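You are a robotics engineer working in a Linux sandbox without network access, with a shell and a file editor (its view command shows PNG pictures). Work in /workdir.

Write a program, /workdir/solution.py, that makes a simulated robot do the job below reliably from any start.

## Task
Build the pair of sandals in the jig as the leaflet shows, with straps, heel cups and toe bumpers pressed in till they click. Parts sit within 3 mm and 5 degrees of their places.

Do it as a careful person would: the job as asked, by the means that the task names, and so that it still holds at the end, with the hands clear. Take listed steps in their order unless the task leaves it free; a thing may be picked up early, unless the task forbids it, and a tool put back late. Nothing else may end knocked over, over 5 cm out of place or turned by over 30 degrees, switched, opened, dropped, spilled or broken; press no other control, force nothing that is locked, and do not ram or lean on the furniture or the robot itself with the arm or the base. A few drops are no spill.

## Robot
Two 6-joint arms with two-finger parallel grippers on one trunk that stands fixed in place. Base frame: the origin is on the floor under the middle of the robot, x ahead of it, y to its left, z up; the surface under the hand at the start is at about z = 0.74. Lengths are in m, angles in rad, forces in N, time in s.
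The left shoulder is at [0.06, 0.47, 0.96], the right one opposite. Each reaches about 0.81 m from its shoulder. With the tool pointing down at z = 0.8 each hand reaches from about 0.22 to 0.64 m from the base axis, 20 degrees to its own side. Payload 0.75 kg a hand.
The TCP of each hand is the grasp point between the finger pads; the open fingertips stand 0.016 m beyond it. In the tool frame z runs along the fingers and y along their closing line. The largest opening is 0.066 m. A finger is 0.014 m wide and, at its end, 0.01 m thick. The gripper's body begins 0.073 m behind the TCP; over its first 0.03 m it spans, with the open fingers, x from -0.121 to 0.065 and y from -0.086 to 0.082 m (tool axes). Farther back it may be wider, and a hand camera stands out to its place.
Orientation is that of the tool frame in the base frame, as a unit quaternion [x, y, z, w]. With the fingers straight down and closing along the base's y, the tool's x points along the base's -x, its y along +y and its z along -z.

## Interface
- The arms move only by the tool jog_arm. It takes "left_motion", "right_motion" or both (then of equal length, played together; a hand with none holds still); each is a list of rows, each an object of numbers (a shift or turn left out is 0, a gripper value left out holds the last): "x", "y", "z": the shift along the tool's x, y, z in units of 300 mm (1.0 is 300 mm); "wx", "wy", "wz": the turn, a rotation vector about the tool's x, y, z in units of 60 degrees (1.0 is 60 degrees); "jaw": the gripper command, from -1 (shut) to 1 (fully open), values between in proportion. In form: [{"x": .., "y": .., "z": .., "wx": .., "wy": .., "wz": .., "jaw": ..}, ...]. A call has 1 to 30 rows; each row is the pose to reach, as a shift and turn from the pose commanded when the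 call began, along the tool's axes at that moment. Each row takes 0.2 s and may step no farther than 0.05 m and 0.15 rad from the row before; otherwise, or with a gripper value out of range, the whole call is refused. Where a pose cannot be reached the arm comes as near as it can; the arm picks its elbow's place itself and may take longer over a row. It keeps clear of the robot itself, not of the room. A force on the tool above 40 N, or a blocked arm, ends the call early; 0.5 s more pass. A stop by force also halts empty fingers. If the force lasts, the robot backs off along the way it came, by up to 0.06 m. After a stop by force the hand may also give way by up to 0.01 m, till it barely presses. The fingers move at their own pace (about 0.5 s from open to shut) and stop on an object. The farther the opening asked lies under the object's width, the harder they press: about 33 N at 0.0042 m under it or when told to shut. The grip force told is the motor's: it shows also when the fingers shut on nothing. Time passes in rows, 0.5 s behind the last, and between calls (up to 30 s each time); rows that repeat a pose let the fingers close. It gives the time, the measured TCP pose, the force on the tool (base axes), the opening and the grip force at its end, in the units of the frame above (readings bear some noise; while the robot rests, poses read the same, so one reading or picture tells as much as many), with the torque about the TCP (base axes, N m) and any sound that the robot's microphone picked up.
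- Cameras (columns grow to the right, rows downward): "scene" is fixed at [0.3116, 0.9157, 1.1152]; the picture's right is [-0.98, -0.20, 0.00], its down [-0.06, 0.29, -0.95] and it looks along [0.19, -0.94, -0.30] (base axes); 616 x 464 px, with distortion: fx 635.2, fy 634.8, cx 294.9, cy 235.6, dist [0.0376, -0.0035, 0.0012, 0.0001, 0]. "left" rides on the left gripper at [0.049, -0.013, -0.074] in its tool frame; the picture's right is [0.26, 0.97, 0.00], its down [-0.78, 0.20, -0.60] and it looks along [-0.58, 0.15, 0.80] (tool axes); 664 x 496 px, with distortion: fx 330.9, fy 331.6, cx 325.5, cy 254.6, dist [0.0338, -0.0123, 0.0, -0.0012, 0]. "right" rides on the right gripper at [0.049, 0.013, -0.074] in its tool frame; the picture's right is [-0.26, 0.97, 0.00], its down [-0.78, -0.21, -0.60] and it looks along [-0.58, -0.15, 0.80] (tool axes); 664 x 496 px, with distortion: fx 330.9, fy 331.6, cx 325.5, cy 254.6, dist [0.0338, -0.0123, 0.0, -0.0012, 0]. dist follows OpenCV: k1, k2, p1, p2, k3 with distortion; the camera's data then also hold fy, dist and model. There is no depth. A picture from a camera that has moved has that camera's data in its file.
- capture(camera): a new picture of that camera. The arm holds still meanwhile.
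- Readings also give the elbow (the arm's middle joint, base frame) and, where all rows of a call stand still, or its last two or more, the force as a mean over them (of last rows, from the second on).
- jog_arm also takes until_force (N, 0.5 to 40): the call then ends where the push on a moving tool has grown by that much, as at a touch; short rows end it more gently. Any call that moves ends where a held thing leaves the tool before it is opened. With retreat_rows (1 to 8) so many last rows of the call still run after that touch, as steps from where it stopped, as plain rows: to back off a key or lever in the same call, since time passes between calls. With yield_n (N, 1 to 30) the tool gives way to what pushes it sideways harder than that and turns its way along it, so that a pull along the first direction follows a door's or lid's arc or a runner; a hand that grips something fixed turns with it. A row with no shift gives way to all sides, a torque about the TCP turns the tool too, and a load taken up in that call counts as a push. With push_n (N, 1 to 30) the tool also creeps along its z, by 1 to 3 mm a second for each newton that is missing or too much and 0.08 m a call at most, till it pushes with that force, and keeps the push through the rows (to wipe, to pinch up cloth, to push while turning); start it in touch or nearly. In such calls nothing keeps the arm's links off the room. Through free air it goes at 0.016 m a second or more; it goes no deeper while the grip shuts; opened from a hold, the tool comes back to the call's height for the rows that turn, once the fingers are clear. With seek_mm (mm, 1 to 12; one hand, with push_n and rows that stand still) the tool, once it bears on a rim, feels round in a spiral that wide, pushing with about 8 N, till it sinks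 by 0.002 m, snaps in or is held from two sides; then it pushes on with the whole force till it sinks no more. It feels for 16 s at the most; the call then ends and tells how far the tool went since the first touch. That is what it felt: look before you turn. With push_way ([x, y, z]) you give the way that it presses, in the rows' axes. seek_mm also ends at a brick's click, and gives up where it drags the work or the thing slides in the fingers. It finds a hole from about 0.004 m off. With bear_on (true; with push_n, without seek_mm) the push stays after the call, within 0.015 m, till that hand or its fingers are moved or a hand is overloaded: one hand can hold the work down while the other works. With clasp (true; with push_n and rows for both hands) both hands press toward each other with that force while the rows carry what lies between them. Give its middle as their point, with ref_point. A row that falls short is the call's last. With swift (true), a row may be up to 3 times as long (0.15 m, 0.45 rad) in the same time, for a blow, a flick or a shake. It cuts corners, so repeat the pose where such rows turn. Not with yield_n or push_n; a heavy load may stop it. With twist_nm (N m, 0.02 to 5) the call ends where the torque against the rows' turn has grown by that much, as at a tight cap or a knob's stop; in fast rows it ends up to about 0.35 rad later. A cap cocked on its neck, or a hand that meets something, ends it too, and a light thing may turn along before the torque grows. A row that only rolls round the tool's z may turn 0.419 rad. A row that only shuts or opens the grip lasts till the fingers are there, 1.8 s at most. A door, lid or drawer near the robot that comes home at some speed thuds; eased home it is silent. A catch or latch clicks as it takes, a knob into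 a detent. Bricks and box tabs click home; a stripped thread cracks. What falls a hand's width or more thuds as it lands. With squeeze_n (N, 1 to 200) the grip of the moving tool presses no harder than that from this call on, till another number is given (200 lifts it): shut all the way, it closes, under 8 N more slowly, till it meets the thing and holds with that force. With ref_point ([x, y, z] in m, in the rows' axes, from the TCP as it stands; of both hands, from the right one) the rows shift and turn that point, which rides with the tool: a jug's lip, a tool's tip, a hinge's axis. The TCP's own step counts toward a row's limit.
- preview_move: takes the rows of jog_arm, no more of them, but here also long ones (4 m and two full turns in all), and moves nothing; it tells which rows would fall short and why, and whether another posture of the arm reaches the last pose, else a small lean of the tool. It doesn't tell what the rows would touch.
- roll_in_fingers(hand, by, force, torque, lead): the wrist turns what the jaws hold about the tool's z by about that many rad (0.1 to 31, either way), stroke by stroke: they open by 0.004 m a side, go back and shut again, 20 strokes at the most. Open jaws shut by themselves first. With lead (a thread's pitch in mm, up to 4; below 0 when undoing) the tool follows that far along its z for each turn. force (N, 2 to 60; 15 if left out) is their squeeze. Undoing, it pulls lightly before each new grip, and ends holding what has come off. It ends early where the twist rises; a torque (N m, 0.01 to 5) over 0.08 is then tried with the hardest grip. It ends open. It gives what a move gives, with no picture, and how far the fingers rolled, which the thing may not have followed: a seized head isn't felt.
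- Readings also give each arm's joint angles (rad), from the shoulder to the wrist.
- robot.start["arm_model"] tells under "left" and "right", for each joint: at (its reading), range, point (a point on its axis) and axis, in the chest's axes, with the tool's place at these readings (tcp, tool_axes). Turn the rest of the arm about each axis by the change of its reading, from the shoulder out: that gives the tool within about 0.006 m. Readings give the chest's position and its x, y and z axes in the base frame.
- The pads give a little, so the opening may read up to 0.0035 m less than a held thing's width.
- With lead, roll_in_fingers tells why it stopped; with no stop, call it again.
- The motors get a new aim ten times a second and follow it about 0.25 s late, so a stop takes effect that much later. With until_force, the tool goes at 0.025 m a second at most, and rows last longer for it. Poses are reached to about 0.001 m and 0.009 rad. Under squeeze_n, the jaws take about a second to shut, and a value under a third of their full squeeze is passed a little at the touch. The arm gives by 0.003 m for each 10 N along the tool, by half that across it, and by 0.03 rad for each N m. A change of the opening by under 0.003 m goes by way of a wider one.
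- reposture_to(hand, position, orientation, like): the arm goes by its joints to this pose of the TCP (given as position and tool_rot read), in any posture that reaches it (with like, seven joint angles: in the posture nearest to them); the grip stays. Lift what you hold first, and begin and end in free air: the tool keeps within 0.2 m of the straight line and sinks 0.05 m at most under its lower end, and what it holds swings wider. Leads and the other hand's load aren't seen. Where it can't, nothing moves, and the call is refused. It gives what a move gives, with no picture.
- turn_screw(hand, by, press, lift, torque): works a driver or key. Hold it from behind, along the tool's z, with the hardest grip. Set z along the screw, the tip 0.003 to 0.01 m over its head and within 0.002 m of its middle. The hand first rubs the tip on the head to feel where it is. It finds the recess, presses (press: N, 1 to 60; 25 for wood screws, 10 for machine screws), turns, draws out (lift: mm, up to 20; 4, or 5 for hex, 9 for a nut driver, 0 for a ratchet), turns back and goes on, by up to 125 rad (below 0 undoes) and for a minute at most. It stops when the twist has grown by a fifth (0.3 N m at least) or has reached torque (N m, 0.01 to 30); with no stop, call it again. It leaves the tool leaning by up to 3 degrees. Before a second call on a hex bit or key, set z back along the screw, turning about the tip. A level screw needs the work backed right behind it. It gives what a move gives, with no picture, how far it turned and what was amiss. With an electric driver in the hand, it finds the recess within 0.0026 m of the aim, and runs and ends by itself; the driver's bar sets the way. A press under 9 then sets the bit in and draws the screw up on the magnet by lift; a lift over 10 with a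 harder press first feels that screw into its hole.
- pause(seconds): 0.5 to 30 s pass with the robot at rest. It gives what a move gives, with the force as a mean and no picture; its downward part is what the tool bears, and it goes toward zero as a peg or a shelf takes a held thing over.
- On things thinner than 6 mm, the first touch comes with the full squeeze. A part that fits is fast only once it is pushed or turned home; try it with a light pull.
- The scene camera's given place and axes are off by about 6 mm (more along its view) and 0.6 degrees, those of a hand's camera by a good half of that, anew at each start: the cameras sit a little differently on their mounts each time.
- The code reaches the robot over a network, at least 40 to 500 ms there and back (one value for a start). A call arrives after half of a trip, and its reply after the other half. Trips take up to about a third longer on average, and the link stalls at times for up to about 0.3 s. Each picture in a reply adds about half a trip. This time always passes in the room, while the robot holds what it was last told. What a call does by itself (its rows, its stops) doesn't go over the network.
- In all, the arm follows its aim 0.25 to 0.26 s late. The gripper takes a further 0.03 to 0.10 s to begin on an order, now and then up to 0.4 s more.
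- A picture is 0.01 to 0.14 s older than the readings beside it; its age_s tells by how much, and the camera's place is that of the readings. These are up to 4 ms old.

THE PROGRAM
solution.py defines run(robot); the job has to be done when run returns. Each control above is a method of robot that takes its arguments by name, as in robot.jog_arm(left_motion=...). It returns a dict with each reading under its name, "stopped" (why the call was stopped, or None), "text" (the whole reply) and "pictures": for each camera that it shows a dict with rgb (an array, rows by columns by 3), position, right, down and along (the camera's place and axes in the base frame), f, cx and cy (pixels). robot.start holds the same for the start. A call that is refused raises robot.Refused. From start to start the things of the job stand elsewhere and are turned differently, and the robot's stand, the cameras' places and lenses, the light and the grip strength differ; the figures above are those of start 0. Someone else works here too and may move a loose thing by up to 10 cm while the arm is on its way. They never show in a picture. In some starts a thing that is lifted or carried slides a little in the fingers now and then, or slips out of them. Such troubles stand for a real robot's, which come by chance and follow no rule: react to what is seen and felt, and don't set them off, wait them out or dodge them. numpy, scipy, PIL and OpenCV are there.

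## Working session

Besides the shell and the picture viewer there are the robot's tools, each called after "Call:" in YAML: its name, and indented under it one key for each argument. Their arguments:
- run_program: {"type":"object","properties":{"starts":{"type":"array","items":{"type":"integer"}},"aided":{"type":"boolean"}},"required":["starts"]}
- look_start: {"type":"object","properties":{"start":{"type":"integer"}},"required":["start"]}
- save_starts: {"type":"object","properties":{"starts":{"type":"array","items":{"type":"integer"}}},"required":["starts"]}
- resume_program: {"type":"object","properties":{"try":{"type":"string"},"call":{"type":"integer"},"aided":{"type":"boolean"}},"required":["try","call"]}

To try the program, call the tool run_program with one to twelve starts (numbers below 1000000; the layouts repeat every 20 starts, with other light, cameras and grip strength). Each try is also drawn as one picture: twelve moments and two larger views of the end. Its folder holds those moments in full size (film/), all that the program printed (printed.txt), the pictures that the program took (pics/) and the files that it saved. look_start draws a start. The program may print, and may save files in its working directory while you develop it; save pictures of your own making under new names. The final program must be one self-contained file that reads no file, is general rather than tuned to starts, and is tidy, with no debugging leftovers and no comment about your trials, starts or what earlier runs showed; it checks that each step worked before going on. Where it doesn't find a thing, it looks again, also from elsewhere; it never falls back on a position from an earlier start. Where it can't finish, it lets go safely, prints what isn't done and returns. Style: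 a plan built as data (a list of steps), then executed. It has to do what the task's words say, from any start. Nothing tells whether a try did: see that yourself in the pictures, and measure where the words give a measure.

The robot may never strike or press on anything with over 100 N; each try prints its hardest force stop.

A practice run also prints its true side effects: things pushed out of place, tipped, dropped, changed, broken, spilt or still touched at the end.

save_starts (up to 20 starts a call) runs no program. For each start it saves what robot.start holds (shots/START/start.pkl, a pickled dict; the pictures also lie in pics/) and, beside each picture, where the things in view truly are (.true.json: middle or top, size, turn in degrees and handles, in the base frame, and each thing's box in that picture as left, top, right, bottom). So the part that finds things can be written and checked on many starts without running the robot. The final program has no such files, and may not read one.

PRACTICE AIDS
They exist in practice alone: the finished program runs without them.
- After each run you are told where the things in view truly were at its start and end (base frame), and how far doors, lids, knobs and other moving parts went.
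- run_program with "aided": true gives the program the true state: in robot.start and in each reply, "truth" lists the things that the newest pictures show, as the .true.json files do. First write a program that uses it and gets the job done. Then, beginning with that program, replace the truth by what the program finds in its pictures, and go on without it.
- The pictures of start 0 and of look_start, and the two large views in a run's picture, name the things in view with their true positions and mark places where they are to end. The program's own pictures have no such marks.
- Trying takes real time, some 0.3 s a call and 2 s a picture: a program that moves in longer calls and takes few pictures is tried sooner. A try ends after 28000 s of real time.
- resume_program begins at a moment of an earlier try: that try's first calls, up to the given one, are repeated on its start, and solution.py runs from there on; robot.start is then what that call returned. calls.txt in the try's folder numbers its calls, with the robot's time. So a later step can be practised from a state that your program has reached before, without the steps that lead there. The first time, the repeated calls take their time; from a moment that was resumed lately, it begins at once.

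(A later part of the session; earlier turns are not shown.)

```bash
cd /workdir && ls runs/037_start134 && wc runs/037_start134/* 2>/dev/null | head; head -30 runs/037_start134/printed.txt; cat dev.py; cat mk.py
```

```text
calls.txt
film
film.png
log.txt
looks.pkl
pics
printed.txt
rec.pkl
solution.py
     259     1036     5027 runs/037_start134/calls.txt
       0        0        0 runs/037_start134/film
    5706    33423  1497624 runs/037_start134/film.png
     145     1398     6857 runs/037_start134/log.txt
   81383   460869 23939210 runs/037_start134/looks.pkl
       0        0        0 runs/037_start134/pics
       2       12       59 runs/037_start134/printed.txt
  164642   933021 38980191 runs/037_start134/rec.pkl
    2085    12542   105837 runs/037_start134/solution.py
  254222  1442301 64534805 total
Both sandals are built.
calls 259 pics 89 real 642 cpu 150


# ================= development harness (not part of the final program)
import pickle as _pk, time as _tm, sys as _sys, os as _os, traceback as _tb
_INJECT = @INJECT@
_RESUME = @RESUME@


class _Rec:
    def __init__(self, robot):
        self._r, self.start, self.Refused, self.n, self.t, self.pics = robot, robot.start, robot.Refused, 0, 0, 0
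        self.f, self.last, self.truth = open("rec.pkl", "wb"), robot.start, robot.start.get("truth")
        self._dump("start", {}, robot.start)

    def _dump(self, name, kw, r):
        r = dict(r)
        if r.get("pictures"):
            r["pictures"] = {c: dict(p, rgb=cv2.imencode(".png", p["rgb"], [cv2.IMWRITE_PNG_COMPRESSION, 1])[1]) for c, p in r["pictures"].items()}
        _pk.dump((name, kw, r), self.f); self.f.flush()

    def __getattr__(self, name):
        def call(**kw):
            r = getattr(self._r, name)(**kw)
            self.n += 1; self.t = r.get("time", self.t); self.pics += name == "capture"
            self.last = r if name != "capture" else self.last
            if r.get("stopped") or r.get("heard") or "out of reach" in r["text"]:
                print(f"   !! [{self.n}]", r.get("stopped"), r.get("heard"), "REACH" * ("out of reach" in r["text"]), r.get("left_contact_force"), r.get("right_contact_force"))
            self._dump(name, kw, r)
            return r
        return call


def _note(self, *words):
    print(f"[{self.link.robot.n}]", *[round(w, 4 if w < 0.07 else 2) if isinstance(w, float) else w for w in words], flush=True)


World.note = _note
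_name = lambda t: None if t is None else t.name if isinstance(t, Hand) else str(t)


def _state(w):
    return dict(cov=w.covariance.copy(), clicks=w.link.clicks, hands={h.name: dict({k: v for k, v in vars(h).items() if k not in ("link", "load")}, load=_name(h.load)) for h in w.hands.values()},
                bodies={str(x): (_name(x.parent), x.pose, x.askew, x.last_place) for x in w.bodies})


def _restore(w, st):
    things = {None: None, **{h.name: h for h in w.hands.values()}, **{str(x): x for x in w.bodies}}
    w.covariance, w.link.clicks = st["cov"].copy(), st["clicks"]
    for h in w.hands.values():
        vars(h).update(st["hands"][h.name]); h.load = things[h.load]; h.trim = h.trim.copy()
    for x in w.bodies:
        parent, x.pose, x.askew, x.last_place = st["bodies"][str(x)]; x.parent = things[parent]
    return things


_look, _do, _send, _run = World.look, Builder.do, Hand.send, run
_looks, _drops, _rng = [], {}, np.random.default_rng()


def _look2(self, hand, subject=None, extra=(), distance=0.2):
    _pk.dump(dict(n=self.link.robot.n + 1, before=_state(self), hand=hand.name, subject=_name(subject), extra=extra, distance=distance,
                  caller=_sys._getframe(1).f_code.co_name), _looks[0])
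    _looks[0].flush()
    return _look(self, hand, subject, extra, distance)


def _do2(self, step):
    self.world.note("== STEP", step.action, *[a for a in step.arguments if not isinstance(a, dict)])
    return _do(self, step)


def _send2(self, rows, openings=()):
    name = str(self.load)
    if self.load is not None and name in _drops and len(rows) > 2:
        _drops[name] -= 1
        if _drops[name] < 0:
            del _drops[name]
            rows, load, self.load = rows[:_rng.integers(1, len(rows) + 1)], self.load, None
            print("   !! INJECT", name)
            _send(self, rows + [rows[-1]] * 5, [0] * len(rows) + [min(OPEN, self.gap + 0.012)] * 3)
            self.load, rows, openings = load, [self.command] * 3, ()
    return _send(self, rows, openings)


def _init2(self, robot):
    _init(self, robot)
    if _RESUME:
        import base64, zlib
        first, st = _pk.loads(zlib.decompress(base64.b64decode(_RESUME)))
        _restore(self.world, st)
        del PLAN[:first]


_init = Builder.__init__
World.look, Builder.do, Hand.send, Builder.__init__ = _look2, _do2, _send2, _init2


def run(robot):
    np.set_printoptions(suppress=True, linewidth=200)
    cv2.setNumThreads(1)
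    t = _tm.time()
    out, rec = _sys.stdout, _Rec(robot)
    _looks[:] = [open("looks.pkl", "wb")]
    _drops.clear()
    for kinds, count in _INJECT:
        for name in _rng.choice([s + k for k in kinds for s in ("left ", "right ")], count, replace=False):
            _drops[str(name)] = _rng.integers(1, 5) if name.split(" ", 1)[1] in SOCKETS else _rng.integers(0, 3)
    _sys.stdout = open("log.txt", "w")
    try:
        _run(rec)
    except BaseException:
        _tb.print_exc(file=_sys.stdout)
        print("CRASH", _tb.format_exc()[-300:], file=out)
    _sys.stdout.close()
    _sys.stdout = out
    print(*[l.strip()[:60] for l in open("log.txt") if l.startswith(("Trouble", "Not done", "Both"))][-6:])
    print("calls", rec.n, "pics", rec.pics, "real", round(_tm.time() - t), "cpu", round(_tm.process_time()))
import sys,build,pickle,base64,zlib,re
src=build.source()
if sys.argv[1:]==['final']: src=''.join(l for l in src.splitlines(True) if 'world.note(' not in l and not l.rstrip().endswith('# note'))
else:
    inject,resume='[]','None'
    if sys.argv[1:2]==['resume']:
        run,n=sys.argv[2],int(sys.argv[3]); f=open(f'/workdir/runs/{run}/looks.pkl','rb')
        while True:
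            d=pickle.load(f)
            if d['n']>=n: break
        steps=[int(m.group(1)) for m in re.finditer(r'^\[(\d+)\] == STEP',open(f'/workdir/runs/{run}/log.txt').read(),re.M)]
        first=sum(k<d['n'] for k in steps)-1
        resume=repr(base64.b64encode(zlib.compress(pickle.dumps((first,d['before'])))).decode())
        print('resume at call',d['n']-1,'step',first); inject=(sys.argv[4:] or ['[]'])[0]
    elif sys.argv[1:2]==['exp']: pass
    elif sys.argv[1:]: inject=sys.argv[1]
    src='import os\nfor _k in("OMP_NUM_THREADS","OPENBLAS_NUM_THREADS"): os.environ[_k]="1"\n'+src+open('/workdir/dev.py').read().replace('@INJECT@',inject).replace('@RESUME@',resume)
if sys.argv[1:2]==['exp']: src+=open(sys.argv[2]).read()
open('/workdir/solution.py','w').write(src); compile(src,'solution.py','exec'); print(len(src.splitlines()),'lines')
```

```bash
cd /workdir && for s in 134 115 65 66 70 120 127 131; do echo "== $s"; grep -E "INJECT|VIEWS|placed|Trouble|located" runs/037_start$s/log.txt | grep -v outsole | cut -c1-150; done; cd tmp; python shk.py 037 2>&1 | cut -c1-600
```

```text
== 134
   !! INJECT aside right shank (-3.5, 0)
[63] placed right shank [-2.6 -2.2  1.8 -7.1 10.7  1.6] 0.9 0
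   !! VIEWS right shank accepted False
[83] located right shank True [ 0.4528 -0.1134  0.7528] [4. 9. 0.]
[112] placed right shank [ 0.6 -0.3 -0.8 -0.   0.   0.2] 0.98 0
   !! VIEWS right shank accepted False
[132] located right shank True [ 0.4447 -0.114   0.7544] [ 0. 12. -3.]
[153] placed right shank [ 3.  -1.3 -1.4 -6.1  0.5 -0.4] 0.87 0
   !! VIEWS right shank accepted True
[173] located right shank True [ 0.4567 -0.1135  0.7503] [ 3. -1. -1.]
   !! INJECT aside left shank (-3.5, 0)
[191] placed left shank [-1.8  1.3  3.1  7.3  7.1  1. ] 0.88 0
   !! VIEWS left shank accepted False
[213] located left shank True [0.4549 0.0102 0.7524] [-3.  8.  1.]
[235] placed left shank [-1.1 -0.6  1.6 -0.5 -0.2 -0.3] 0.88 0
   !! VIEWS left shank accepted True
[257] located left shank True [0.4563 0.0098 0.7503] [-3.  0. -0.]
== 115
   !! INJECT aside right shank (0, -2.8)
[98] placed right shank [-4.9  6.1 11.  28.1 15.  -5.4] 0.7 0
   !! VIEWS right shank accepted False
[118] located right shank True [ 0.4604 -0.1101  0.7557] [-56.   6.   1.]
[196] placed right shank [-1.3  0.7 -1.2 12.4  1.6 -4.1] 0.96 0
[207] located right shank False [ 0.4387 -0.263   0.74  ] [  0.   0. -94.]
[224] placed right shank [ 2.2 -0.8 -1.6 -3.5 -0.3  0.2] 0.8 0
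   !! VIEWS right shank accepted True
[244] located right shank True [ 0.4593 -0.1063  0.7506] [4. 0. 0.]
   !! INJECT aside left shank (3.5, 0)
[260] placed left shank [ 0.9 -0.5  0.9 -0.9  1.3  0.2] 0.87 0
   !! VIEWS left shank accepted True
[282] located left shank True [0.4595 0.0171 0.7506] [-6.  1.  1.]
== 65
   !! INJECT aside right shank (-3.5, 0)
[71] placed right shank [-4.8  1.   3.8  4.1  8.3 -1.4] 0.85 0
   !! VIEWS right shank accepted False
[91] located right shank True [ 0.442  -0.1239  0.7564] [-1. 11. -2.]
[110] placed right shank [1.2 0.3 0.1 2.  1.5 0.1] 0.9 0
   !! VIEWS right shank accepted True
[130] located right shank True [ 0.4493 -0.1226  0.7506] [ 3.  0. -1.]
   !! INJECT aside left shank (0, 2.8)
[148] placed left shank [ 0.6 -0.8  0.3 -3.7  2.5 -0. ] 0.85 0
   !! VIEWS left shank accepted True
[170] located left shank True [ 0.4517 -0.0004  0.7504] [-3.  1. -1.]
== 66
   !! INJECT aside right shank (-3.5, 0)
[88] placed right shank [-1.9 -1.4  1.3 -6.1  9.2 -0.9] 0.91 0
   !! VIEWS right shank accepted False
[108] located right shank True [ 0.4569 -0.0911  0.7528] [ 2.  9. -1.]
[127] placed right shank [0.1 0.3 0.4 1.7 0.6 0.1] 0.85 0
   !! VIEWS right shank accepted True
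[147] located right shank True [ 0.459  -0.0926  0.7507] [2. 0. 1.]
   !! INJECT aside left shank (-2, -3)
[163] placed left shank [ -2.9  -3.2   9.2 -29.4   4.3   1.5] 0.79 0
   !! VIEWS left shank accepted False
[185] located left shank True [0.4574 0.0271 0.7552] [-53.  -0.   2.]
[199] placed left shank [-1.2 -1.1  0.2  1.4  0.6 -0.4] 0.94 0
[208] located left shank False [0.4375 0.1705 0.74  ] [  0.  -0. -62.]
[224] placed left shank [ 0.6  1.1 -1.1  4.2 -0.6 -0.4] 0.89 0
   !! VIEWS left shank accepted True
[246] located left shank True [0.4574 0.0308 0.7505] [-4.  1.  2.]
== 70
   !! INJECT aside right shank (0, 2.8)
[92] placed right shank [-2.6  2.9  9.2 32.7  4.4 -1.7] 0.83 0
   !! VIEWS right shank accepted False
[112] located right shank True [ 0.4651 -0.1134  0.7546] [50.  0. -1.]
[135] placed right shank [ 0.1 -0.9  1.9 -5.5  0.1  0. ] 0.92 0
   !! VIEWS right shank accepted True
[155] located right shank True [ 0.4652 -0.1163  0.7504] [ 4.  1. -1.]
   !! INJECT aside left shank (0, 2.8)
[188] placed left shank [ -2.3  -5.3   8.6 -23.9   4.7   1.7] 0.73 0
   !! VIEWS left shank accepted False
[210] located left shank True [0.4686 0.0132 0.7515] [48. -1. -0.]
[228] placed left shank [ 0.9 -0.9 -1.8 -0.4 -2.  -0.7] 0.61 0
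   !! VIEWS left shank accepted True
[253] located left shank True [0.4659 0.0059 0.7506] [-4.  1. -1.]
== 120
   !! INJECT aside right shank (0, -2.8)
[90] placed right shank [ 0.1 -5.   4.9 -3.8  0.3  0.2] 0.84 0
   !! VIEWS right shank accepted False
[110] located right shank True [ 0.4531 -0.1069  0.7572] [-2.  1.  1.]
[128] placed right shank [ 1.3 -1.1 -1.4 -4.3 -0.1  0.1] 0.89 0
   !! VIEWS right shank accepted True
[148] located right shank True [ 0.4548 -0.1022  0.7506] [3. 0. 1.]
   !! INJECT aside left shank (-3.5, 0)
[164] placed left shank [-2.3  0.9  1.7  4.1  0.8  0.8] 0.81 0
   !! VIEWS left shank accepted True
[186] located left shank True [0.45   0.0206 0.7546] [-5.  9.  3.]
[201] placed left shank [-0.7 -0.8  1.3 -2.7 -0.8 -0.3] 0.87 0
   !! VIEWS left shank accepted True
[223] located left shank True [0.4531 0.0206 0.7507] [-5.  1.  2.]
== 127
   !! INJECT aside right shank (0, -2.8)
[64] placed right shank [ 0.7  0.5  0.6  3.   2.3 -0. ] 0.87 0
   !! VIEWS right shank accepted True
[84] located right shank True [ 0.4298 -0.1258  0.7504] [ 5.  1. -2.]
[95] located left shank False [0.6205 0.4173 0.74  ] [  0.   0. -12.]
   !! INJECT aside left shank (0, -2.8)
[112] placed left shank [-2.  -1.8  9.4 -4.3  0.3  0. ] 0.72 0
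   !! VIEWS left shank accepted False
[134] located left shank True [0.4341 0.0067 0.757 ] [71. -2. -2.]
[154] placed left shank [-0.3 -5.3 -4.  -0.1  0.   0.1] 0.8 0
[165] located left shank True [ 0.4364 -0.263   0.7448] [80. 46. 47.]
[184] placed left shank [ 1.8  0.8  0.4 -1.3 -0.4  1.6] 0.95 0
[195] located left shank False [ 0.4396 -0.2612  0.74  ] [-0.  0. 60.]
[249] placed left shank [-0.9  0.7  1.1  1.6 -0.8  0.3] 0.89 0
   !! VIEWS left shank accepted True
[272] located left shank True [ 0.4314 -0.0006  0.7505] [-5.  0. -3.]
== 131
   !! INJECT aside right shank (0, -2.8)
[86] placed right shank [-0.4  0.8  3.1  1.4  2.2  0. ] 0.77 0
   !! VIEWS right shank accepted False
[106] located right shank True [ 0.4468 -0.1167  0.7523] [-2.  6. -1.]
[138] placed right shank [ 1.5  0.3 -0.9  0.8  0.6  0.1] 0.89 0
   !! VIEWS right shank accepted True
[158] located right shank True [ 0.4465 -0.1159  0.7501] [ 4.  0. -2.]
   !! INJECT aside left shank (3.5, 0)
[176] placed left shank [ 6.4  1.1  3.3  5.7 -6.9 -1.8] 0.76 0
   !! VIEWS left shank accepted False
[198] located left shank True [0.4576 0.0082 0.7519] [ 0. -7. -3.]
[220] placed left shank [ 0.6  0.6  0.   3.3 -0.1 -1. ] 0.87 0
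   !! VIEWS left shank accepted True
[242] located left shank True [0.4497 0.0064 0.7521] [-4.  6. -2.]
[263] placed left shank [-1.1 -0.8  2.1 -2.3 -0.2 -0.3] 0.85 0
   !! VIEWS left shank accepted True
[285] located left shank True [0.45   0.0066 0.7503] [-5.  1. -1.]
037_start115 89r:[0.9, 0.4, 0.9] 93r:[0.9, 0.4, 0.5] 131r:[0.1, 4.3, -0.9] 137r:[-0.6, 3.0, -0.7] 143r:[0.2, 2.5, -0.8] 151r:[0.3, 2.2, -0.3] 155r:[0.1, 2.0, -0.3] 163r:[0.3, 2.0, -0.8] 170r:[-0.3, 1.5, -0.9] 178r:[0.2, 1.9, -0.6] 183r:[-0.3, 1.1, -0.5] 217r:[0.2, -0.4, 1.2] 254l:[1.0, 0.1, -1.0]
037_start120 83r:[-0.3, 0.2, -0.0] 121r:[0.9, -0.8, -0.0] 157l:[0.0, 0.3, -0.4] 195l:[0.8, -0.8, -0.2]
037_start127 58r:[0.9, 0.6, -0.3] 103l:[1.1, 0.2, -0.8] 105l:[1.0, 0.3, -1.2] 205l:[0.5, 1.3, -0.7] 209l:[0.9, 1.0, -1.0] 215l:[1.4, -0.5, -0.8] 223l:[0.6, 0.4, -0.3] 229l:[1.8, -0.6, -0.5] 235l:[1.3, 0.9, -0.2]
037_start131 78r:[0.4, 0.3, -0.3] 121r:[1.4, 0.6, 5.1] 126r:[1.0, 0.0, 4.5] 167l:[0.7, 0.7, -0.6] 210l:[2.8, -0.0, -2.2] 253l:[0.4, 0.7, -0.2]
037_start134 57r:[0.7, -0.1, -0.3] 96r:[12.9, -3.5, -6.5] 102r:[13.0, -2.4, -7.9] 142r:[0.1, -0.1, 1.4] 183l:[0.5, 0.2, -0.5] 223l:[-0.2, -0.4, 1.2]
037_start65 63r:[0.6, 0.5, 0.4] 101r:[-0.0, 0.9, 0.3] 141l:[0.8, 0.6, -0.1]
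037_start66 82r:[0.5, -0.7, -0.2] 119r:[1.6, -0.1, -0.2] 156l:[0.3, 0.1, -0.1] 218l:[1.0, -0.1, -0.7]
037_start70 86r:[0.5, 0.7, 0.4] 125r:[-0.4, 1.2, -1.6] 165l:[0.5, 0.7, -0.4] 171l:[0.6, 0.2, -0.4] 175l:[1.1, 0.3, -0.1] 181l:[1.5, 1.1, -0.4] 222l:[-0.7, -1.4, -0.3]
```

```bash
cd /workdir && cat src/g_plan.py
```

```text
# ---------------------------------------------------------------- choosing a grasp

Hold = namedtuple("Hold", "contact width heading cost roll", defaults=[0])
Site = namedtuple("Site", "base pose entry cost")
Move = namedtuple("Move", "hand hold symmetry tool site")
FINGER_PLAY, PINCH = 0.018, 8
DETOUR_COST, SPARE_COST, TURN_ROUND_COST, DIRECT_LIMIT, COST_LIMIT = 120, 150, 200, 160, 900
LEANS = [(tilt, shallow) for tilt in range(-170, 190, 2) for shallow in (0, 3)]
PAD = np.array([3.0, 0, 12]) * MM
GRIPPER_BLOCKS = [((-0.03, 0.035), 0.088, (-0.073, -0.103)), ((0.04, 0.065), 0.028, (-0.073, -0.095)),
                  ((-0.121, -0.05), 0.04, (-0.085, -0.13))]
WING_PINCHES = [(5.5, 18.6, 28.5, 44, 40), (5.5, 18.6, 28.5, 47, 45), (4.4, 17.8, 30, 44, 80),
                (2.2, 16.2, 32.5, 45, 130)]
HOLDS = {"outsole": [Hold((-26, 0, 7.5), 54, 0, 0)],
         "footbed": [Hold((-26, 0, 7.5), 54, 0, 0)],
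         "shank": [Hold((0, 0, 12), 10, 0, 0), Hold((0, 0, 12), 48, 90, 25), Hold((0, 0, 12), 48, -90, 25)],
         "heel cushion": [Hold((0, 0, 14), 22, 0, 0)],
         "ball cushion": [Hold((0, 0, 14), 22, 0, 0), Hold((0, 0, 14), 32, 90, 25), Hold((0, 0, 14), 32, -90, 25)],
         "heel cup": [Hold((7.5, 0, 22), 46, skew, 3 * abs(skew)) for skew in (0, 6, -6)]
         + [Hold((7.5, 0, 22), 46, 180, 10)]
         + [Hold((x, side * y, z), PINCH, side * heading, cost)
            for side in (1, -1) for x, y, z, heading, cost in WING_PINCHES],
         "toe bumper": [Hold((-5.5, 0, 10), 44, skew, 3 * abs(skew)) for skew in (0, 6, -6, 12, -12)]
         + [Hold((-5.5, 0, 10), 44, 180, 10)],
         "instep strap": [Hold((0, 0, 14), 48, 0, 0)],
         "middle strap": [Hold((0, 0, 10), 60, 0, 0)],
         "toe strap": [Hold((0, 0, 9), 60, 0, 0)]}


def spare_holds(part):
    """More holds, for where the usual ones find no room or are out of reach."""
    kind, holds = part.kind, []
    if kind in INSERTS:
        _, width, height = np.ptp(part.box, axis=0) / MM
        holds += [Hold((0, 0, height / 2), np.hypot(width, height) - 1, 0, 50, np.arctan2(height, width) / DEG)]
    elif kind in ARCHES:
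        line = curve(both_halves(ARCHES[kind], 0))
        for (y, z), (dy, dz) in zip(line[30:151:30], np.gradient(line, axis=0)[30:151:30]):
            holds += [Hold((0, y, z), PINCH, 0, SPARE_COST, np.arctan2(-dy, dz) / DEG + flip) for flip in (0, 180)]
    elif kind in WALLS:
        line, height = curve(both_halves(WALLS[kind][0], 1)), WALLS[kind][2]
        for (x, y), (dx, dy) in zip(line[20::65], np.gradient(line, axis=0)[20::65]):
            holds += [Hold((x, y, z), PINCH, np.arctan2(dy, dx) / DEG + flip, SPARE_COST)
                      for flip in (0, 180) for z in [height - 3] + [height / 2] * int(abs(y) > 14)]
        holds += [Hold((x, y, (height - PEG) / 2), height + PEG, 0, SPARE_COST, roll)
                  for x, y in pegs_of(kind) for roll in (90, -90)]
    return holds


def symmetries(part):
    """The turns that leave a part looking the same."""
    step = 15 if part.kind == "heel cushion" else 180 if part.kind in INSERTS or part.kind in ARCHES else 360
    flips = [np.eye(4)] + [pose(UP * part.box[1, 2], rx(np.pi))] * (part.kind in INSERTS)
    return np.array([flip @ pose(axes=rz(turn * DEG)) for flip in flips for turn in range(0, 360, step)])


def nearest_alike(part, place, reference):
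    """Of the poses in which a part looks as it does at a place, the most upright and nearest to a reference."""
    return max(place @ symmetries(part), key=lambda alike: 4 * alike[2, 2] + np.sum(alike[:3, :3] * reference[:3, :3]))


def opening_for(hold):
    return min(OPEN, hold.width * MM + FINGER_PLAY)


def hand_points(opening):
    """Points on the fingers and on the front of the gripper's body, in the tool frame."""
    grid = np.meshgrid(np.linspace(0, 0.065, 17), np.linspace(0, 1, 6), np.linspace(0, 1, 4), (1, -1))
    back, across, out, side = (values.ravel() for values in grid)
    fingers = np.c_[-0.003 - 0.36 * back + across * (0.012 + 0.55 * back),
                    side * (opening / 2 + out * (0.005 + 0.42 * back)), 0.016 - back]
    blocks = [np.stack(np.meshgrid(np.linspace(*xs, 6), np.arange(-y, y + MM, 0.008), zs), -1).reshape(-1, 3)
              for xs, y, zs in GRIPPER_BLOCKS]
    return np.vstack([fingers, *blocks])


class Relief:
    """A map of how high the known things stand over the bench."""
    CORNER, SIZE = np.array([0.15, -0.75]), (1400, 750)

    def __init__(self, world, but=()):
        patches = []
        for body in world.known():
            if body not in but and not isinstance(body.parent, Hand):
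                for rims in body.rims:
                    rims = apply(world.place(body), rims)
                    cells = np.int32(np.rint((rims[..., :2] - self.CORNER) / MM))
                    level = abs(cells[0] - cells[1]).max() < 3
                    patches.append((rims[..., 2].max(), cells[1] if level else cv2.convexHull(np.vstack(cells))))
        leaflet = np.zeros(self.SIZE[1])
        if world.rack.pose is not None:
            far_ends = [apply(world.place(body), body.points)[:, 0].max() for body in but]
            foot = max([world.rack.pose[0, 3] + 0.055, *far_ends])
            leaflet = 1.4 * np.maximum(self.CORNER[0] + np.arange(self.SIZE[1]) * MM - foot, 0)
        self.maps = {0: np.tile(np.float32(TABLE + leaflet), (self.SIZE[0], 1))}
        for top, outline in sorted(patches, key=lambda patch: patch[0]):
            cv2.fillPoly(self.maps[0], [outline], top)

    def read(self, heights, points):
        cells = np.clip(np.rint((points[..., :2] - self.CORNER) / MM).astype(int), 0, np.array(self.SIZE[::-1]) - 1)
        return heights[cells[..., 1], cells[..., 0]]

    def under(self, points, margin=0):
        """The greatest height within a margin (mm) of each point; with a margin below 0, the least."""
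        if margin not in self.maps:
            window = np.ones((2 * abs(margin) + 1,) * 2)
            self.maps[margin] = cv2.dilate(self.maps[0], window) if margin > 0 else cv2.erode(self.maps[0], window)
        return self.read(self.maps[margin], points)

    def ground(self, points):
        """The heights of the broad surfaces, on which a thing may lie."""
        return self.read(cv2.morphologyEx(self.maps[0], cv2.MORPH_OPEN, np.ones((25, 25))), points)

    def room(self, points, margin=0):
        """The least height of a set of points, or of each of many sets, over the things."""
        return np.min(points[..., 2] - self.under(points, margin), -1)

    def crowding(self, points):
        """A cost that grows as the points come near to things."""
        nearness = sum(cost * (self.room(points, margin) < 0) for margin, cost in ((0, 300), (2, 30), (4, 5)))
        return nearness + COST_LIMIT * (self.room(points, -3) < -0.003)


def tool_costs(hand, relief, tools, opening, reserve):
    """How awkward each of many tool poses is: leaning, turned, at the edge of the arm's range or near to things."""
    tilt, roll = np.arctan2(-tools[:, 2, 0], -tools[:, 2, 2]) / DEG, np.arcsin(np.clip(tools[:, 2, 1], -1, 1)) / DEG
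    heading = np.arctan2(-tools[:, 0, 1], tools[:, 1, 1])
    costs = 0.5 * abs(tilt - 10) + 15 * (tilt < 5) + 1.5 * abs(roll) + 12 * (1 - np.cos(heading + 0.3 * hand.side))
    costs[(abs(tilt) > 68) | (abs(roll) > 40)] = np.inf
    fair = np.flatnonzero(np.isfinite(costs))
    if len(fair):
        costs[fair] += 3000 * hand.strain(tools[fair], reserve) + 400 * hand.strain(tools[fair], 0.035)
    costs[costs > COST_LIMIT / 2] = np.inf
    fair, points = np.flatnonzero(np.isfinite(costs)), hand_points(opening)
    for first in range(0, len(fair), 100):
        chosen = fair[first:first + 100]
        costs[chosen] += relief.crowding(points @ tools[chosen, :3, :3].transpose(0, 2, 1) + tools[chosen, None, :3, 3])
    return costs


def rest_sites(world, relief, part, leans=np.zeros((1, 3))):
    """Where a part may be put down on its way: in its slot of the rack, or on a free spot of the bench."""
    faces = [(face, 40) for face in TOPPLED.get(part.kind, [])]
    if part.kind in INSERTS and 0.3 < world.place(part)[2, 2] < 0.95:
        faces.append((world.place(part)[:3, :3], 100))
    if part.kind not in ARCHES:
        faces.append((UPRIGHT, 100 if part.kind in WALLS else 0))
    faces = [(face @ rot(lean), cost + 400 * norm(lean)) for face, cost in faces for lean in leans]
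    sites = [Site(world.rack, rack_place(part.kind, part.side), PEG, 0)] if part.kind in SOCKETS else []
    spots = sorted(itertools.product(np.arange(0.3, 0.57, 0.02), np.arange(0, 0.45, 0.02)),
                   key=lambda spot: np.hypot(spot[0] - 0.44, spot[1] - 0.24))
    margin = 15 if part.radius > 0.05 else 40
    for side, (face, cost), turn in itertools.product((1, -1), faces, range(0, 360, 30)):
        places = (part.resting([x, world.midline + side * y, TABLE], rz(turn * DEG) @ face) for x, y in spots)
        free = (place for place in places if relief.room(apply(place, part.points[::4]), margin) > -0.002)
        sites += [Site(None, place, 0, cost) for place in itertools.islice(free, 1)]
    return sites


def grasps(part, hold):
    """The tool's poses in the part's frame for each lean of a hold, and their costs where the part is in the way."""
    frame = pose(np.array(hold.contact) * MM, rz(hold.heading * DEG) @ rx(hold.roll * DEG))
    tools = np.array([frame @ pose(axes=attitude(0, tilt * DEG)) @ pose(-PAD - UP * shallow * MM)
                      for tilt, shallow in LEANS])
    costs = np.array([hold.cost + 15.0 * shallow for _, shallow in LEANS])
    if hold.width == PINCH:
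        for opening, cost in ((opening_for(hold), 60), (hold.width * MM, 6)):
            points = hand_points(opening)
            tips = points[(points[:, 2] > -0.035) & (points[:, 0] < 0.011)]
            costs += [cost * part.holds(apply(tool, tips)).sum() for tool in tools]
    return tools, costs


def best_move(world, relief, part, holds, sites, setbacks):
    """The first move of the easiest way to the first of the sites, with stops at the others. Gives its cost too."""
    turns, tools = symmetries(part), {hold: grasps(part, hold) for hold in holds}
    ways = list(itertools.product(world.hands.values(), holds))
    own = np.hstack([tools[hold][1] + 25 * (hand.side != part.side) + 30 * setbacks[part, hand, hold] ** 2
                     for hand, hold in ways])

    def costs_at(place, reserve):
        """For each turn of the part and each grasp, what it costs to have the hand there."""
        return np.hstack([tool_costs(hand, relief, (place @ turns[:, None] @ tools[hold][0]).reshape(-1, 4, 4),
                                     opening_for(hold), reserve).reshape(len(turns), -1) for hand, hold in ways])

    def costs_of(site):
        return costs_at(shifted(world.place(site.base) @ site.pose, UP * 0.002), 0.06 if site.entry == PEG else 0.03)

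    start, exact = costs_at(world.place(part), 0.012), np.array([costs_of(site) for site in sites])
    ends = np.minimum(exact, exact.min(1, keepdims=True) + TURN_ROUND_COST * (part.kind != "heel cushion"))
    onward = np.r_[0, np.full(len(sites) - 1, np.inf)]
    for _ in range(2):
        onward = np.min(ends + own + np.min(ends.T + onward, 2).T, (1, 2)) + [DETOUR_COST + site.cost for site in sites]
        onward[0] = 0
    totals = start + own + ends + onward[:, None, None]
    best = site, turn, grasp = np.unravel_index(np.argmin(totals), totals.shape)
    if max(start[turn, grasp], ends[best], totals[best] / 2) > COST_LIMIT:
        return np.inf, None
    hand, hold = ways[grasp // len(LEANS)]
    before, after = turns[turn], turns[turn if ends[best] == exact[best] else np.argmin(exact[site, :, grasp])]
    world.note("plan", str(part), hand.name, np.round(np.r_[hold.contact, hold.width, hold.heading, hold.roll]), LEANS[grasp % len(LEANS)], "cost", round(totals[best]), "start", round(start[turn, grasp]), "end", round(ends[best]), "site", site, len(sites), "FLIP" * int(ends[best] != exact[best] and part.kind != "heel cushion"))
    tool = after @ tools[hold][0][grasp % len(LEANS)]
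    return totals[best], Move(hand, hold, before @ inverse(after), tool, sites[site])


def plan_move(world, part, goal, setbacks):
    """Plans to take a part straight to a goal or, where that is hard, by regrasping it on the way."""
    relief = Relief(world, [part])
    cost, move = best_move(world, relief, part, HOLDS[part.kind], [goal], setbacks)
    if cost > DIRECT_LIMIT:
        sites = [goal] + rest_sites(world, relief, part)
        cost, move = best_move(world, relief, part, HOLDS[part.kind] + spare_holds(part), sites, setbacks)
    if move is None:
        raise Trouble(f"no hand can take the {part} where it lies")
    return move


def aim(hand, spot, point, heading, tilt, reserve):
    """The pose that has a point of the tool on a spot, as near to a heading and tilt (degrees) as the arm allows."""
    options = np.array(list(itertools.product(range(-90, 91, 5), range(-10, 62, 2))))
    tools = np.array([pose(spot, attitude(*option * DEG)) for option in options]) @ pose(-point)
    return tools[np.argmin(3000 * hand.strain(tools, reserve) + abs(options - [heading, tilt]) @ [0.6, 0.5])]
```

```bash
cd /workdir && cat src/e_arm.py
```

```text
# ---------------------------------------------------------------- the arms

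DOWN = np.diag([-1.0, 1, -1])
JOINT_AXES = np.eye(3)[[2, 1, 1, 2, 1, 2]]
LINKS = np.array([[0, 0, 0], [0.06, 0, 0.3], [0, 0, 0.3], [0, 0, 0], [0, 0, 0.1997], [0, 0, 0]])
RANGES = np.array([[-3.04, -1.8, 0.5, -3.04, 0.02, -3.04], [3.04, 1.219, 3.09, 3.04, 2.19, 3.04]])
REACH, BIG_TURN = 0.599, 1.6
OPEN = 0.066
LIGHT, FIRM, FULL = 8, 20, 200
MOUNTS = {"left": pose([0.049, -0.0125, -0.074], rot(np.array([-31.19, -24.01, 72.36]) * DEG)),
          "right": pose([0.049, 0.0125, -0.074], rot(np.array([-25.68, -33.41, 100.85]) * DEG))}
STIFFNESS = np.array([70.0, 250, 230, 100, 100, 14])

# The trim takes readings to true poses: joint offsets, bending under weight, shifts of base and tool, and a
# remainder that wanders as the arm moves.
TRIM_DOUBT = np.repeat([0.035, 0.05, 0.02, 0.005, 0.001, 0.005, 0.0006, 0.002], [3, 3, 4, 3, 3, 3, 3, 3])
WANDER = slice(19, 25)

# The lag takes commands to readings: a bias and a friction band for each joint, sag under weight, and a shift of
# the controller's aim.
LAG = np.r_[[0] * 6, 0.0053, 0.026, 0.03, 0.0026, 0.003, 0.006, 0.045, 0.022, 0.03, 0.06, [0] * 3]
LAG_DOUBT = np.r_[[0.002] * 6, 0.001, 0.004, 0.005, 0.0007, 0.001, 0.0015, 0.006, 0.01, 0.03, 0.03, [0.001] * 3]
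STICK_SLIP = np.array([1.5, 2.4, 4.0, 2.5, 3.5, 3.5]) * 0.001
BIAS, AIM = slice(0, 6), slice(16, 19)


Pace = namedtuple("Pace", "last growth most")
BRISK, GENTLE = Pace(0.003, 0.8, 0.032), Pace(0.0015, 0.4, 0.016)
SLOW, RISING = Pace(0.0015, 0.3, 0.005), Pace(0.004, 0.5, 0.006)


class Trouble(Exception):
    """A move or a look did not work out."""


class Link:
    """The robot's controls. Counts the pops of parts that come out, and the clicks of parts that are still in."""

    def __init__(self, robot):
        self.robot, self.clicks, self.pops = robot, 0, 0

    def call(self, control, **arguments):
        try:
            reply = getattr(self.robot, control)(**arguments)
        except self.robot.Refused as refusal:
            raise Trouble(f"{control} was refused: {refusal}") from refusal
        heard = str(reply.get("heard"))
        self.pops += heard.count("pop")
        self.clicks += heard.count("snap") - heard.count("pop")
        return reply


def attitude(yaw, tilt):
    """Tool axes with the fingers leaning forward by tilt, then turned about the vertical."""
    return rz(yaw) @ ry(-tilt) @ DOWN


def length_of(delta):
    return max(norm(delta[:3]), 0.3 * norm(delta[3:]), 1e-9)


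def paced(poses, pace):
    """Rows along a chain of poses. They shorten toward its end, so that the arm does not swing past it."""
    poses = poses[::-1]
    deltas = [difference(b, a) for a, b in zip(poses, poses[1:])]
    marks = np.r_[0, np.cumsum([length_of(delta) for delta in deltas])]
    rows, left = [], 0.0
    while left < marks[-1]:
        leg = np.searchsorted(marks, left, "right") - 1
        rows.append(nudged(poses[leg], deltas[leg] * (left - marks[leg]) / length_of(deltas[leg])))
        left += min(pace.most, pace.last + pace.growth * left)
    return rows[::-1]


class Hand:
    """One arm: its readings, its kinematics, and moves to true poses that allow for sag and friction."""

    def __init__(self, link, name):
        self.link, self.name = link, name
        self.side = 1 if name == "left" else -1
        self.signs = np.where(JOINT_AXES[:, 2] > 0, -self.side, 1)
        self.shoulder = np.array([0.06, 0.47 * self.side, 0.96])
        self.mount, self.trim, self.slot = MOUNTS[name], np.zeros(len(TRIM_DOUBT)), None
        self.gains, self.looked_from, self.load, self.load_width = None, None, None, 0
        self.read(link.robot.start)
        self.command, self.opening, self.squeeze = self.forward(self.angles)[0], OPEN, FULL
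        self.lag, self.lag_covariance = LAG.copy(), np.diag(LAG_DOUBT ** 2)
        self.ways, self.run, self.adrift = np.ones(6), np.zeros(6), False

    def read(self, reply):
        self.angles = np.delete(reply[self.name + "_joint angles"], 2)
        self.gap = reply[self.name + "_finger_gap"]

    @property
    def holding(self):
        return self.load is not None and self.gap > max(self.load_width - 0.012, 0.3 * self.load_width)

    def forward(self, angles):
        """The tool's pose and its Jacobian."""
        place, axes, points, ways = self.shoulder, np.eye(3), [], []
        for axis, link, angle in zip(JOINT_AXES * self.signs[:, None], LINKS, angles):
            points.append(place)
            ways.append(axes @ axis)
            axes = axes @ rot(axis * angle)
            place = place + axes @ link
        return pose(place, axes), np.hstack([np.cross(ways, place - np.array(points)), ways]).T

    def wrist(self, tools):
        return tools[..., :3, 3] - tools[..., :3, 2] * LINKS[4, 2] - self.shoulder

    def solve(self, tools):
        """The joint angles for a pose, or for many."""
        x, y, z = self.wrist(tools).T
        upper, lower, crank = norm(LINKS[1]), LINKS[2, 2], np.arctan2(LINKS[1, 0], LINKS[1, 2])
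        span = np.minimum(x * x + y * y + z * z, REACH ** 2)
        bend = np.arccos(np.clip((span - upper ** 2 - lower ** 2) / (2 * upper * lower), -1, 1))
        waist = np.arctan2(y, x)
        lean = np.arctan2(np.hypot(x, y), z) - np.arctan2(lower * np.sin(bend), upper + lower * np.cos(bend))
        rest = Rotation.from_euler("ZY", np.array([waist, lean + bend]).T).inv().as_matrix() @ tools[..., :3, :3]
        wrist = (np.arctan2(rest[..., 1, 2], rest[..., 0, 2]), np.arccos(np.clip(rest[..., 2, 2], -1, 1)),
                 np.arctan2(rest[..., 2, 1], -rest[..., 2, 0]))
        return self.signs * np.array([waist, lean - crank, bend + crank, *wrist]).T

    def true_pose(self, angles):
        """Where the tool truly is at these readings, and how that changes with the trim."""
        weight = -self.forward(angles)[1][2, 1:5]
        tool, jacobian = self.forward(angles + self.trim[:6] + np.r_[0, weight * self.trim[6:10], 0])
        slopes = np.hstack([jacobian, jacobian[:, 1:5] * weight, np.eye(6)[:, :3], turned(tool[:3, :3]), np.eye(6)])
        return nudged(tool, slopes[:, 10:] @ self.trim[10:]), slopes

    @property
    def tool(self):
        return self.true_pose(self.angles)[0]

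    @property
    def camera(self):
        return self.tool @ self.mount

    def reading_for(self, target):
        """The pose that the arm reads when the tool is truly at the target."""
        reading = target
        for _ in range(4):
            angles = self.solve(reading)
            reading = nudged(self.forward(angles)[0], difference(target, self.true_pose(angles)[0]))
        return reading

    def reaches(self, target):
        return norm(self.wrist(self.reading_for(target))) < REACH

    def strain(self, targets, reserve):
        """How far (rad) each of many true poses lies beyond the arm's easy range, with a reserve for the shoulder."""
        targets = pose(-self.trim[10:13]) @ targets @ pose(-self.trim[13:16], rot(-self.trim[16:19]))
        angles = self.solve(targets) - self.trim[:6]
        far = np.linalg.norm(targets[:, :2, 3] - self.shoulder[:2], axis=1)
        angles[:, 1:3] -= np.c_[far, far - norm(LINKS[1]) * np.sin(angles[:, 1] + 0.2)] * self.trim[6:8]
        margins = np.array([0.1, reserve, 0.16, 0.6, 0.18, 0.25])
        beyond = np.maximum(RANGES[0] + margins - angles, angles + margins - RANGES[1]).max(1)
        too_far = np.linalg.norm(self.wrist(targets), axis=1) - REACH
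        return np.maximum(0, beyond) + 10 * np.maximum(0, too_far)

    def lag_slopes(self, angles, friction=1.0):
        weight = -self.forward(angles)[1][2, 1:5]
        drag = friction * self.ways * np.r_[1, np.maximum(weight[:2], 0.2), 1, 1, 1]
        return np.hstack([np.eye(6), -np.diag(drag), np.eye(6)[:, 1:5] * weight])

    def command_for(self, angles, push=0.0, friction=1.0):
        """The command that draws the joints to these readings, there to bear down with push (N)."""
        lag = self.lag_slopes(angles, friction) @ self.lag[:AIM.start]
        aim = angles - lag - push * self.forward(angles)[1][2] / STIFFNESS
        command = shifted(self.forward(np.clip(aim, *RANGES))[0], -self.lag[AIM])
        return self.forward(np.clip(self.solve(command), *RANGES))[0]

    def doubt_lag(self, bias, aim):
        self.lag_covariance[BIAS, BIAS] += bias ** 2 * np.eye(6)
        self.lag_covariance[AIM, AIM] += aim ** 2 * np.eye(3)

    def learn_lag(self):
        """Learns from the joints that ran freely at the end of a move."""
        aim, ran = self.solve(shifted(self.command, self.lag[AIM])), self.run > 0.0025
        slopes = np.hstack([self.lag_slopes(self.angles), np.linalg.pinv(self.forward(aim)[1])[:, :3]])[ran]
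        miss = (self.angles - aim)[ran] - slopes[:, :AIM.start] @ self.lag[:AIM.start]
        noise = np.diag(STICK_SLIP[ran] ** 2)
        surprise = miss @ np.linalg.solve(slopes @ self.lag_covariance @ slopes.T + noise, miss) > 18
        self.doubt_lag(0.001 * surprise, 0.004 * surprise)
        gain = self.lag_covariance @ slopes.T @ np.linalg.inv(slopes @ self.lag_covariance @ slopes.T + noise)
        self.lag += gain @ miss
        self.lag_covariance -= gain @ slopes @ self.lag_covariance
        self.doubt_lag(0, 0.001 * surprise)

    def send(self, rows, openings=()):
        """Plays commanded poses as rows, the first of them with openings of their own. Tells whether all ran."""
        openings = [*openings, *[self.opening] * len(rows)]
        for first in range(0, len(rows), 30):
            motion = []
            for row, opening in zip(rows[first:first + 30], openings[first:]):
                step = inverse(self.command) @ row
                values = np.r_[step[:3, 3] / 0.3, rotvec(step[:3, :3]) / (60 * DEG), 2 * opening / OPEN - 1]
                motion.append(dict(zip(("x", "y", "z", "wx", "wy", "wz", "jaw"), map(float, values))))
            reply = self.link.call("jog_arm", **{self.name + "_motion": motion}, squeeze_n=self.squeeze)
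            self.read(reply)
            self.command = rows[first + len(motion) - 1]
            fell_short = reply["stopped"] or "out of reach" in reply["text"]
            if fell_short:
                self.command, self.adrift = self.command_for(self.angles, friction=0.5), True
                self.take_up()
            if self.load is not None and (not self.holding or "left the tool" in str(reply["stopped"])):
                self.load_width = np.inf
                raise Trouble(f"the {self.load} slipped from the fingers")
            if reply["stopped"]:
                raise Trouble(f"the {self.name} hand was {reply['stopped']}")
            if fell_short:
                return False
        return True

    def commands_along(self, track, push=0.0):
        """The commands that take the joints through a list of readings, taking up the slack where one turns back."""
        commands, before = [], self.angles
        for angles in track:
            turning = (angles - before) * self.ways < -0.0005
            self.ways = np.where(turning, -self.ways, self.ways)
            if turning.any():
                commands.append(self.command_for(before))
            onward = np.maximum((angles - before) * self.ways, 0)
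            self.run, before = np.where(turning, 0, self.run) + onward, before + onward * self.ways
            commands.append(self.command_for(angles, push * (angles is track[-1])))
        self.doubt_lag(0.0002 + 0.002 * abs(track[-1] - self.angles).max(), 0.0002)
        return commands

    def follow(self, track, pace, push=None):
        """Takes the joints through a list of readings. With a push (N), the tool may end in touch."""
        self.take_up()
        done = self.send(paced([self.command, *self.commands_along(track, push or 0.0)], pace))
        if done and push is None and not self.adrift:
            self.learn_lag()
        else:
            self.run = np.zeros(6)
        return done

    def release(self, opening, rise, push=0.0):
        """Eases off to a push (N), opens the fingers and rises, all in one go, so that the hand does not jump."""
        eased = self.command_for(self.angles, push, friction=0.0)
        easing = paced([self.command, eased], SLOW) + [eased]
        away = self.commands_along(self.track_to(self.reading_for(shifted(self.tool, UP * rise))))
        before, self.opening, self.run = self.opening, min(opening, OPEN), np.zeros(6)
        self.send(easing + [eased] * 2 + paced([eased, *away], RISING), [before] * len(easing))

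    def way_to(self, target):
        """True poses along the straight way to a target. A big turn goes the way round that the joints allow."""
        tool, shares = self.tool, np.linspace(0, 1, 25)
        delta, change = difference(target, tool), self.solve(self.reading_for(target)) - self.angles
        way = [nudged(tool, delta * share) for share in shares]
        roundabout = abs(change[3:]).max() > BIG_TURN
        if roundabout:
            way = [pose(at[:3, 3], self.true_pose(self.angles + change * share)[0][:3, :3])
                   for at, share in zip(way, shares)]
        return way, roundabout

    def track_to(self, reading):
        """Readings along the straight way to a pose."""
        delta = difference(self.forward(self.angles)[0], reading)
        count = int(length_of(delta) / 0.015) + 1
        return [self.solve(nudged(reading, delta * left / count)) for left in range(count)[::-1]]

    def move(self, target, pace=BRISK, push=None):
        return self.follow(self.track_to(self.reading_for(target)), pace, push)

    def approach(self, target, pace=GENTLE, back=0.004):
        """Goes to a true pose so that each joint ends running the way it will run when the tool goes on down."""
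        reading = self.reading_for(target)
        goal = self.solve(reading)
        descent = goal - self.solve(shifted(reading, UP * back))
        before = goal - np.where(descent < 0, -1, 1) * np.clip(abs(descent), back, 3 * back)
        return self.follow(self.track_to(self.forward(before)[0]) + [goal], pace)

    def shut(self, squeeze):
        self.opening, self.squeeze = 0, squeeze
        self.send([self.command] * 3)

    def start_from(self, target):
        """Goes to a pose by the joints, so that the commanded pose is known exactly."""
        reply = self.link.call("reposture_to", hand=self.name, position=target[:3, 3].tolist(),
                               orientation=Rotation.from_matrix(target[:3, :3]).as_quat().tolist(),
                               like=np.insert(self.solve(target), 2, 0).tolist())
        self.read(reply)
        self.adrift = bool(reply["stopped"])
        self.command = self.command_for(self.angles, friction=0.5) if self.adrift else target

    def take_up(self):
        """A move that ends early leaves the commanded pose in doubt. This settles it again."""
        if self.adrift:
            with suppress(Trouble):
                self.start_from(self.command)
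```

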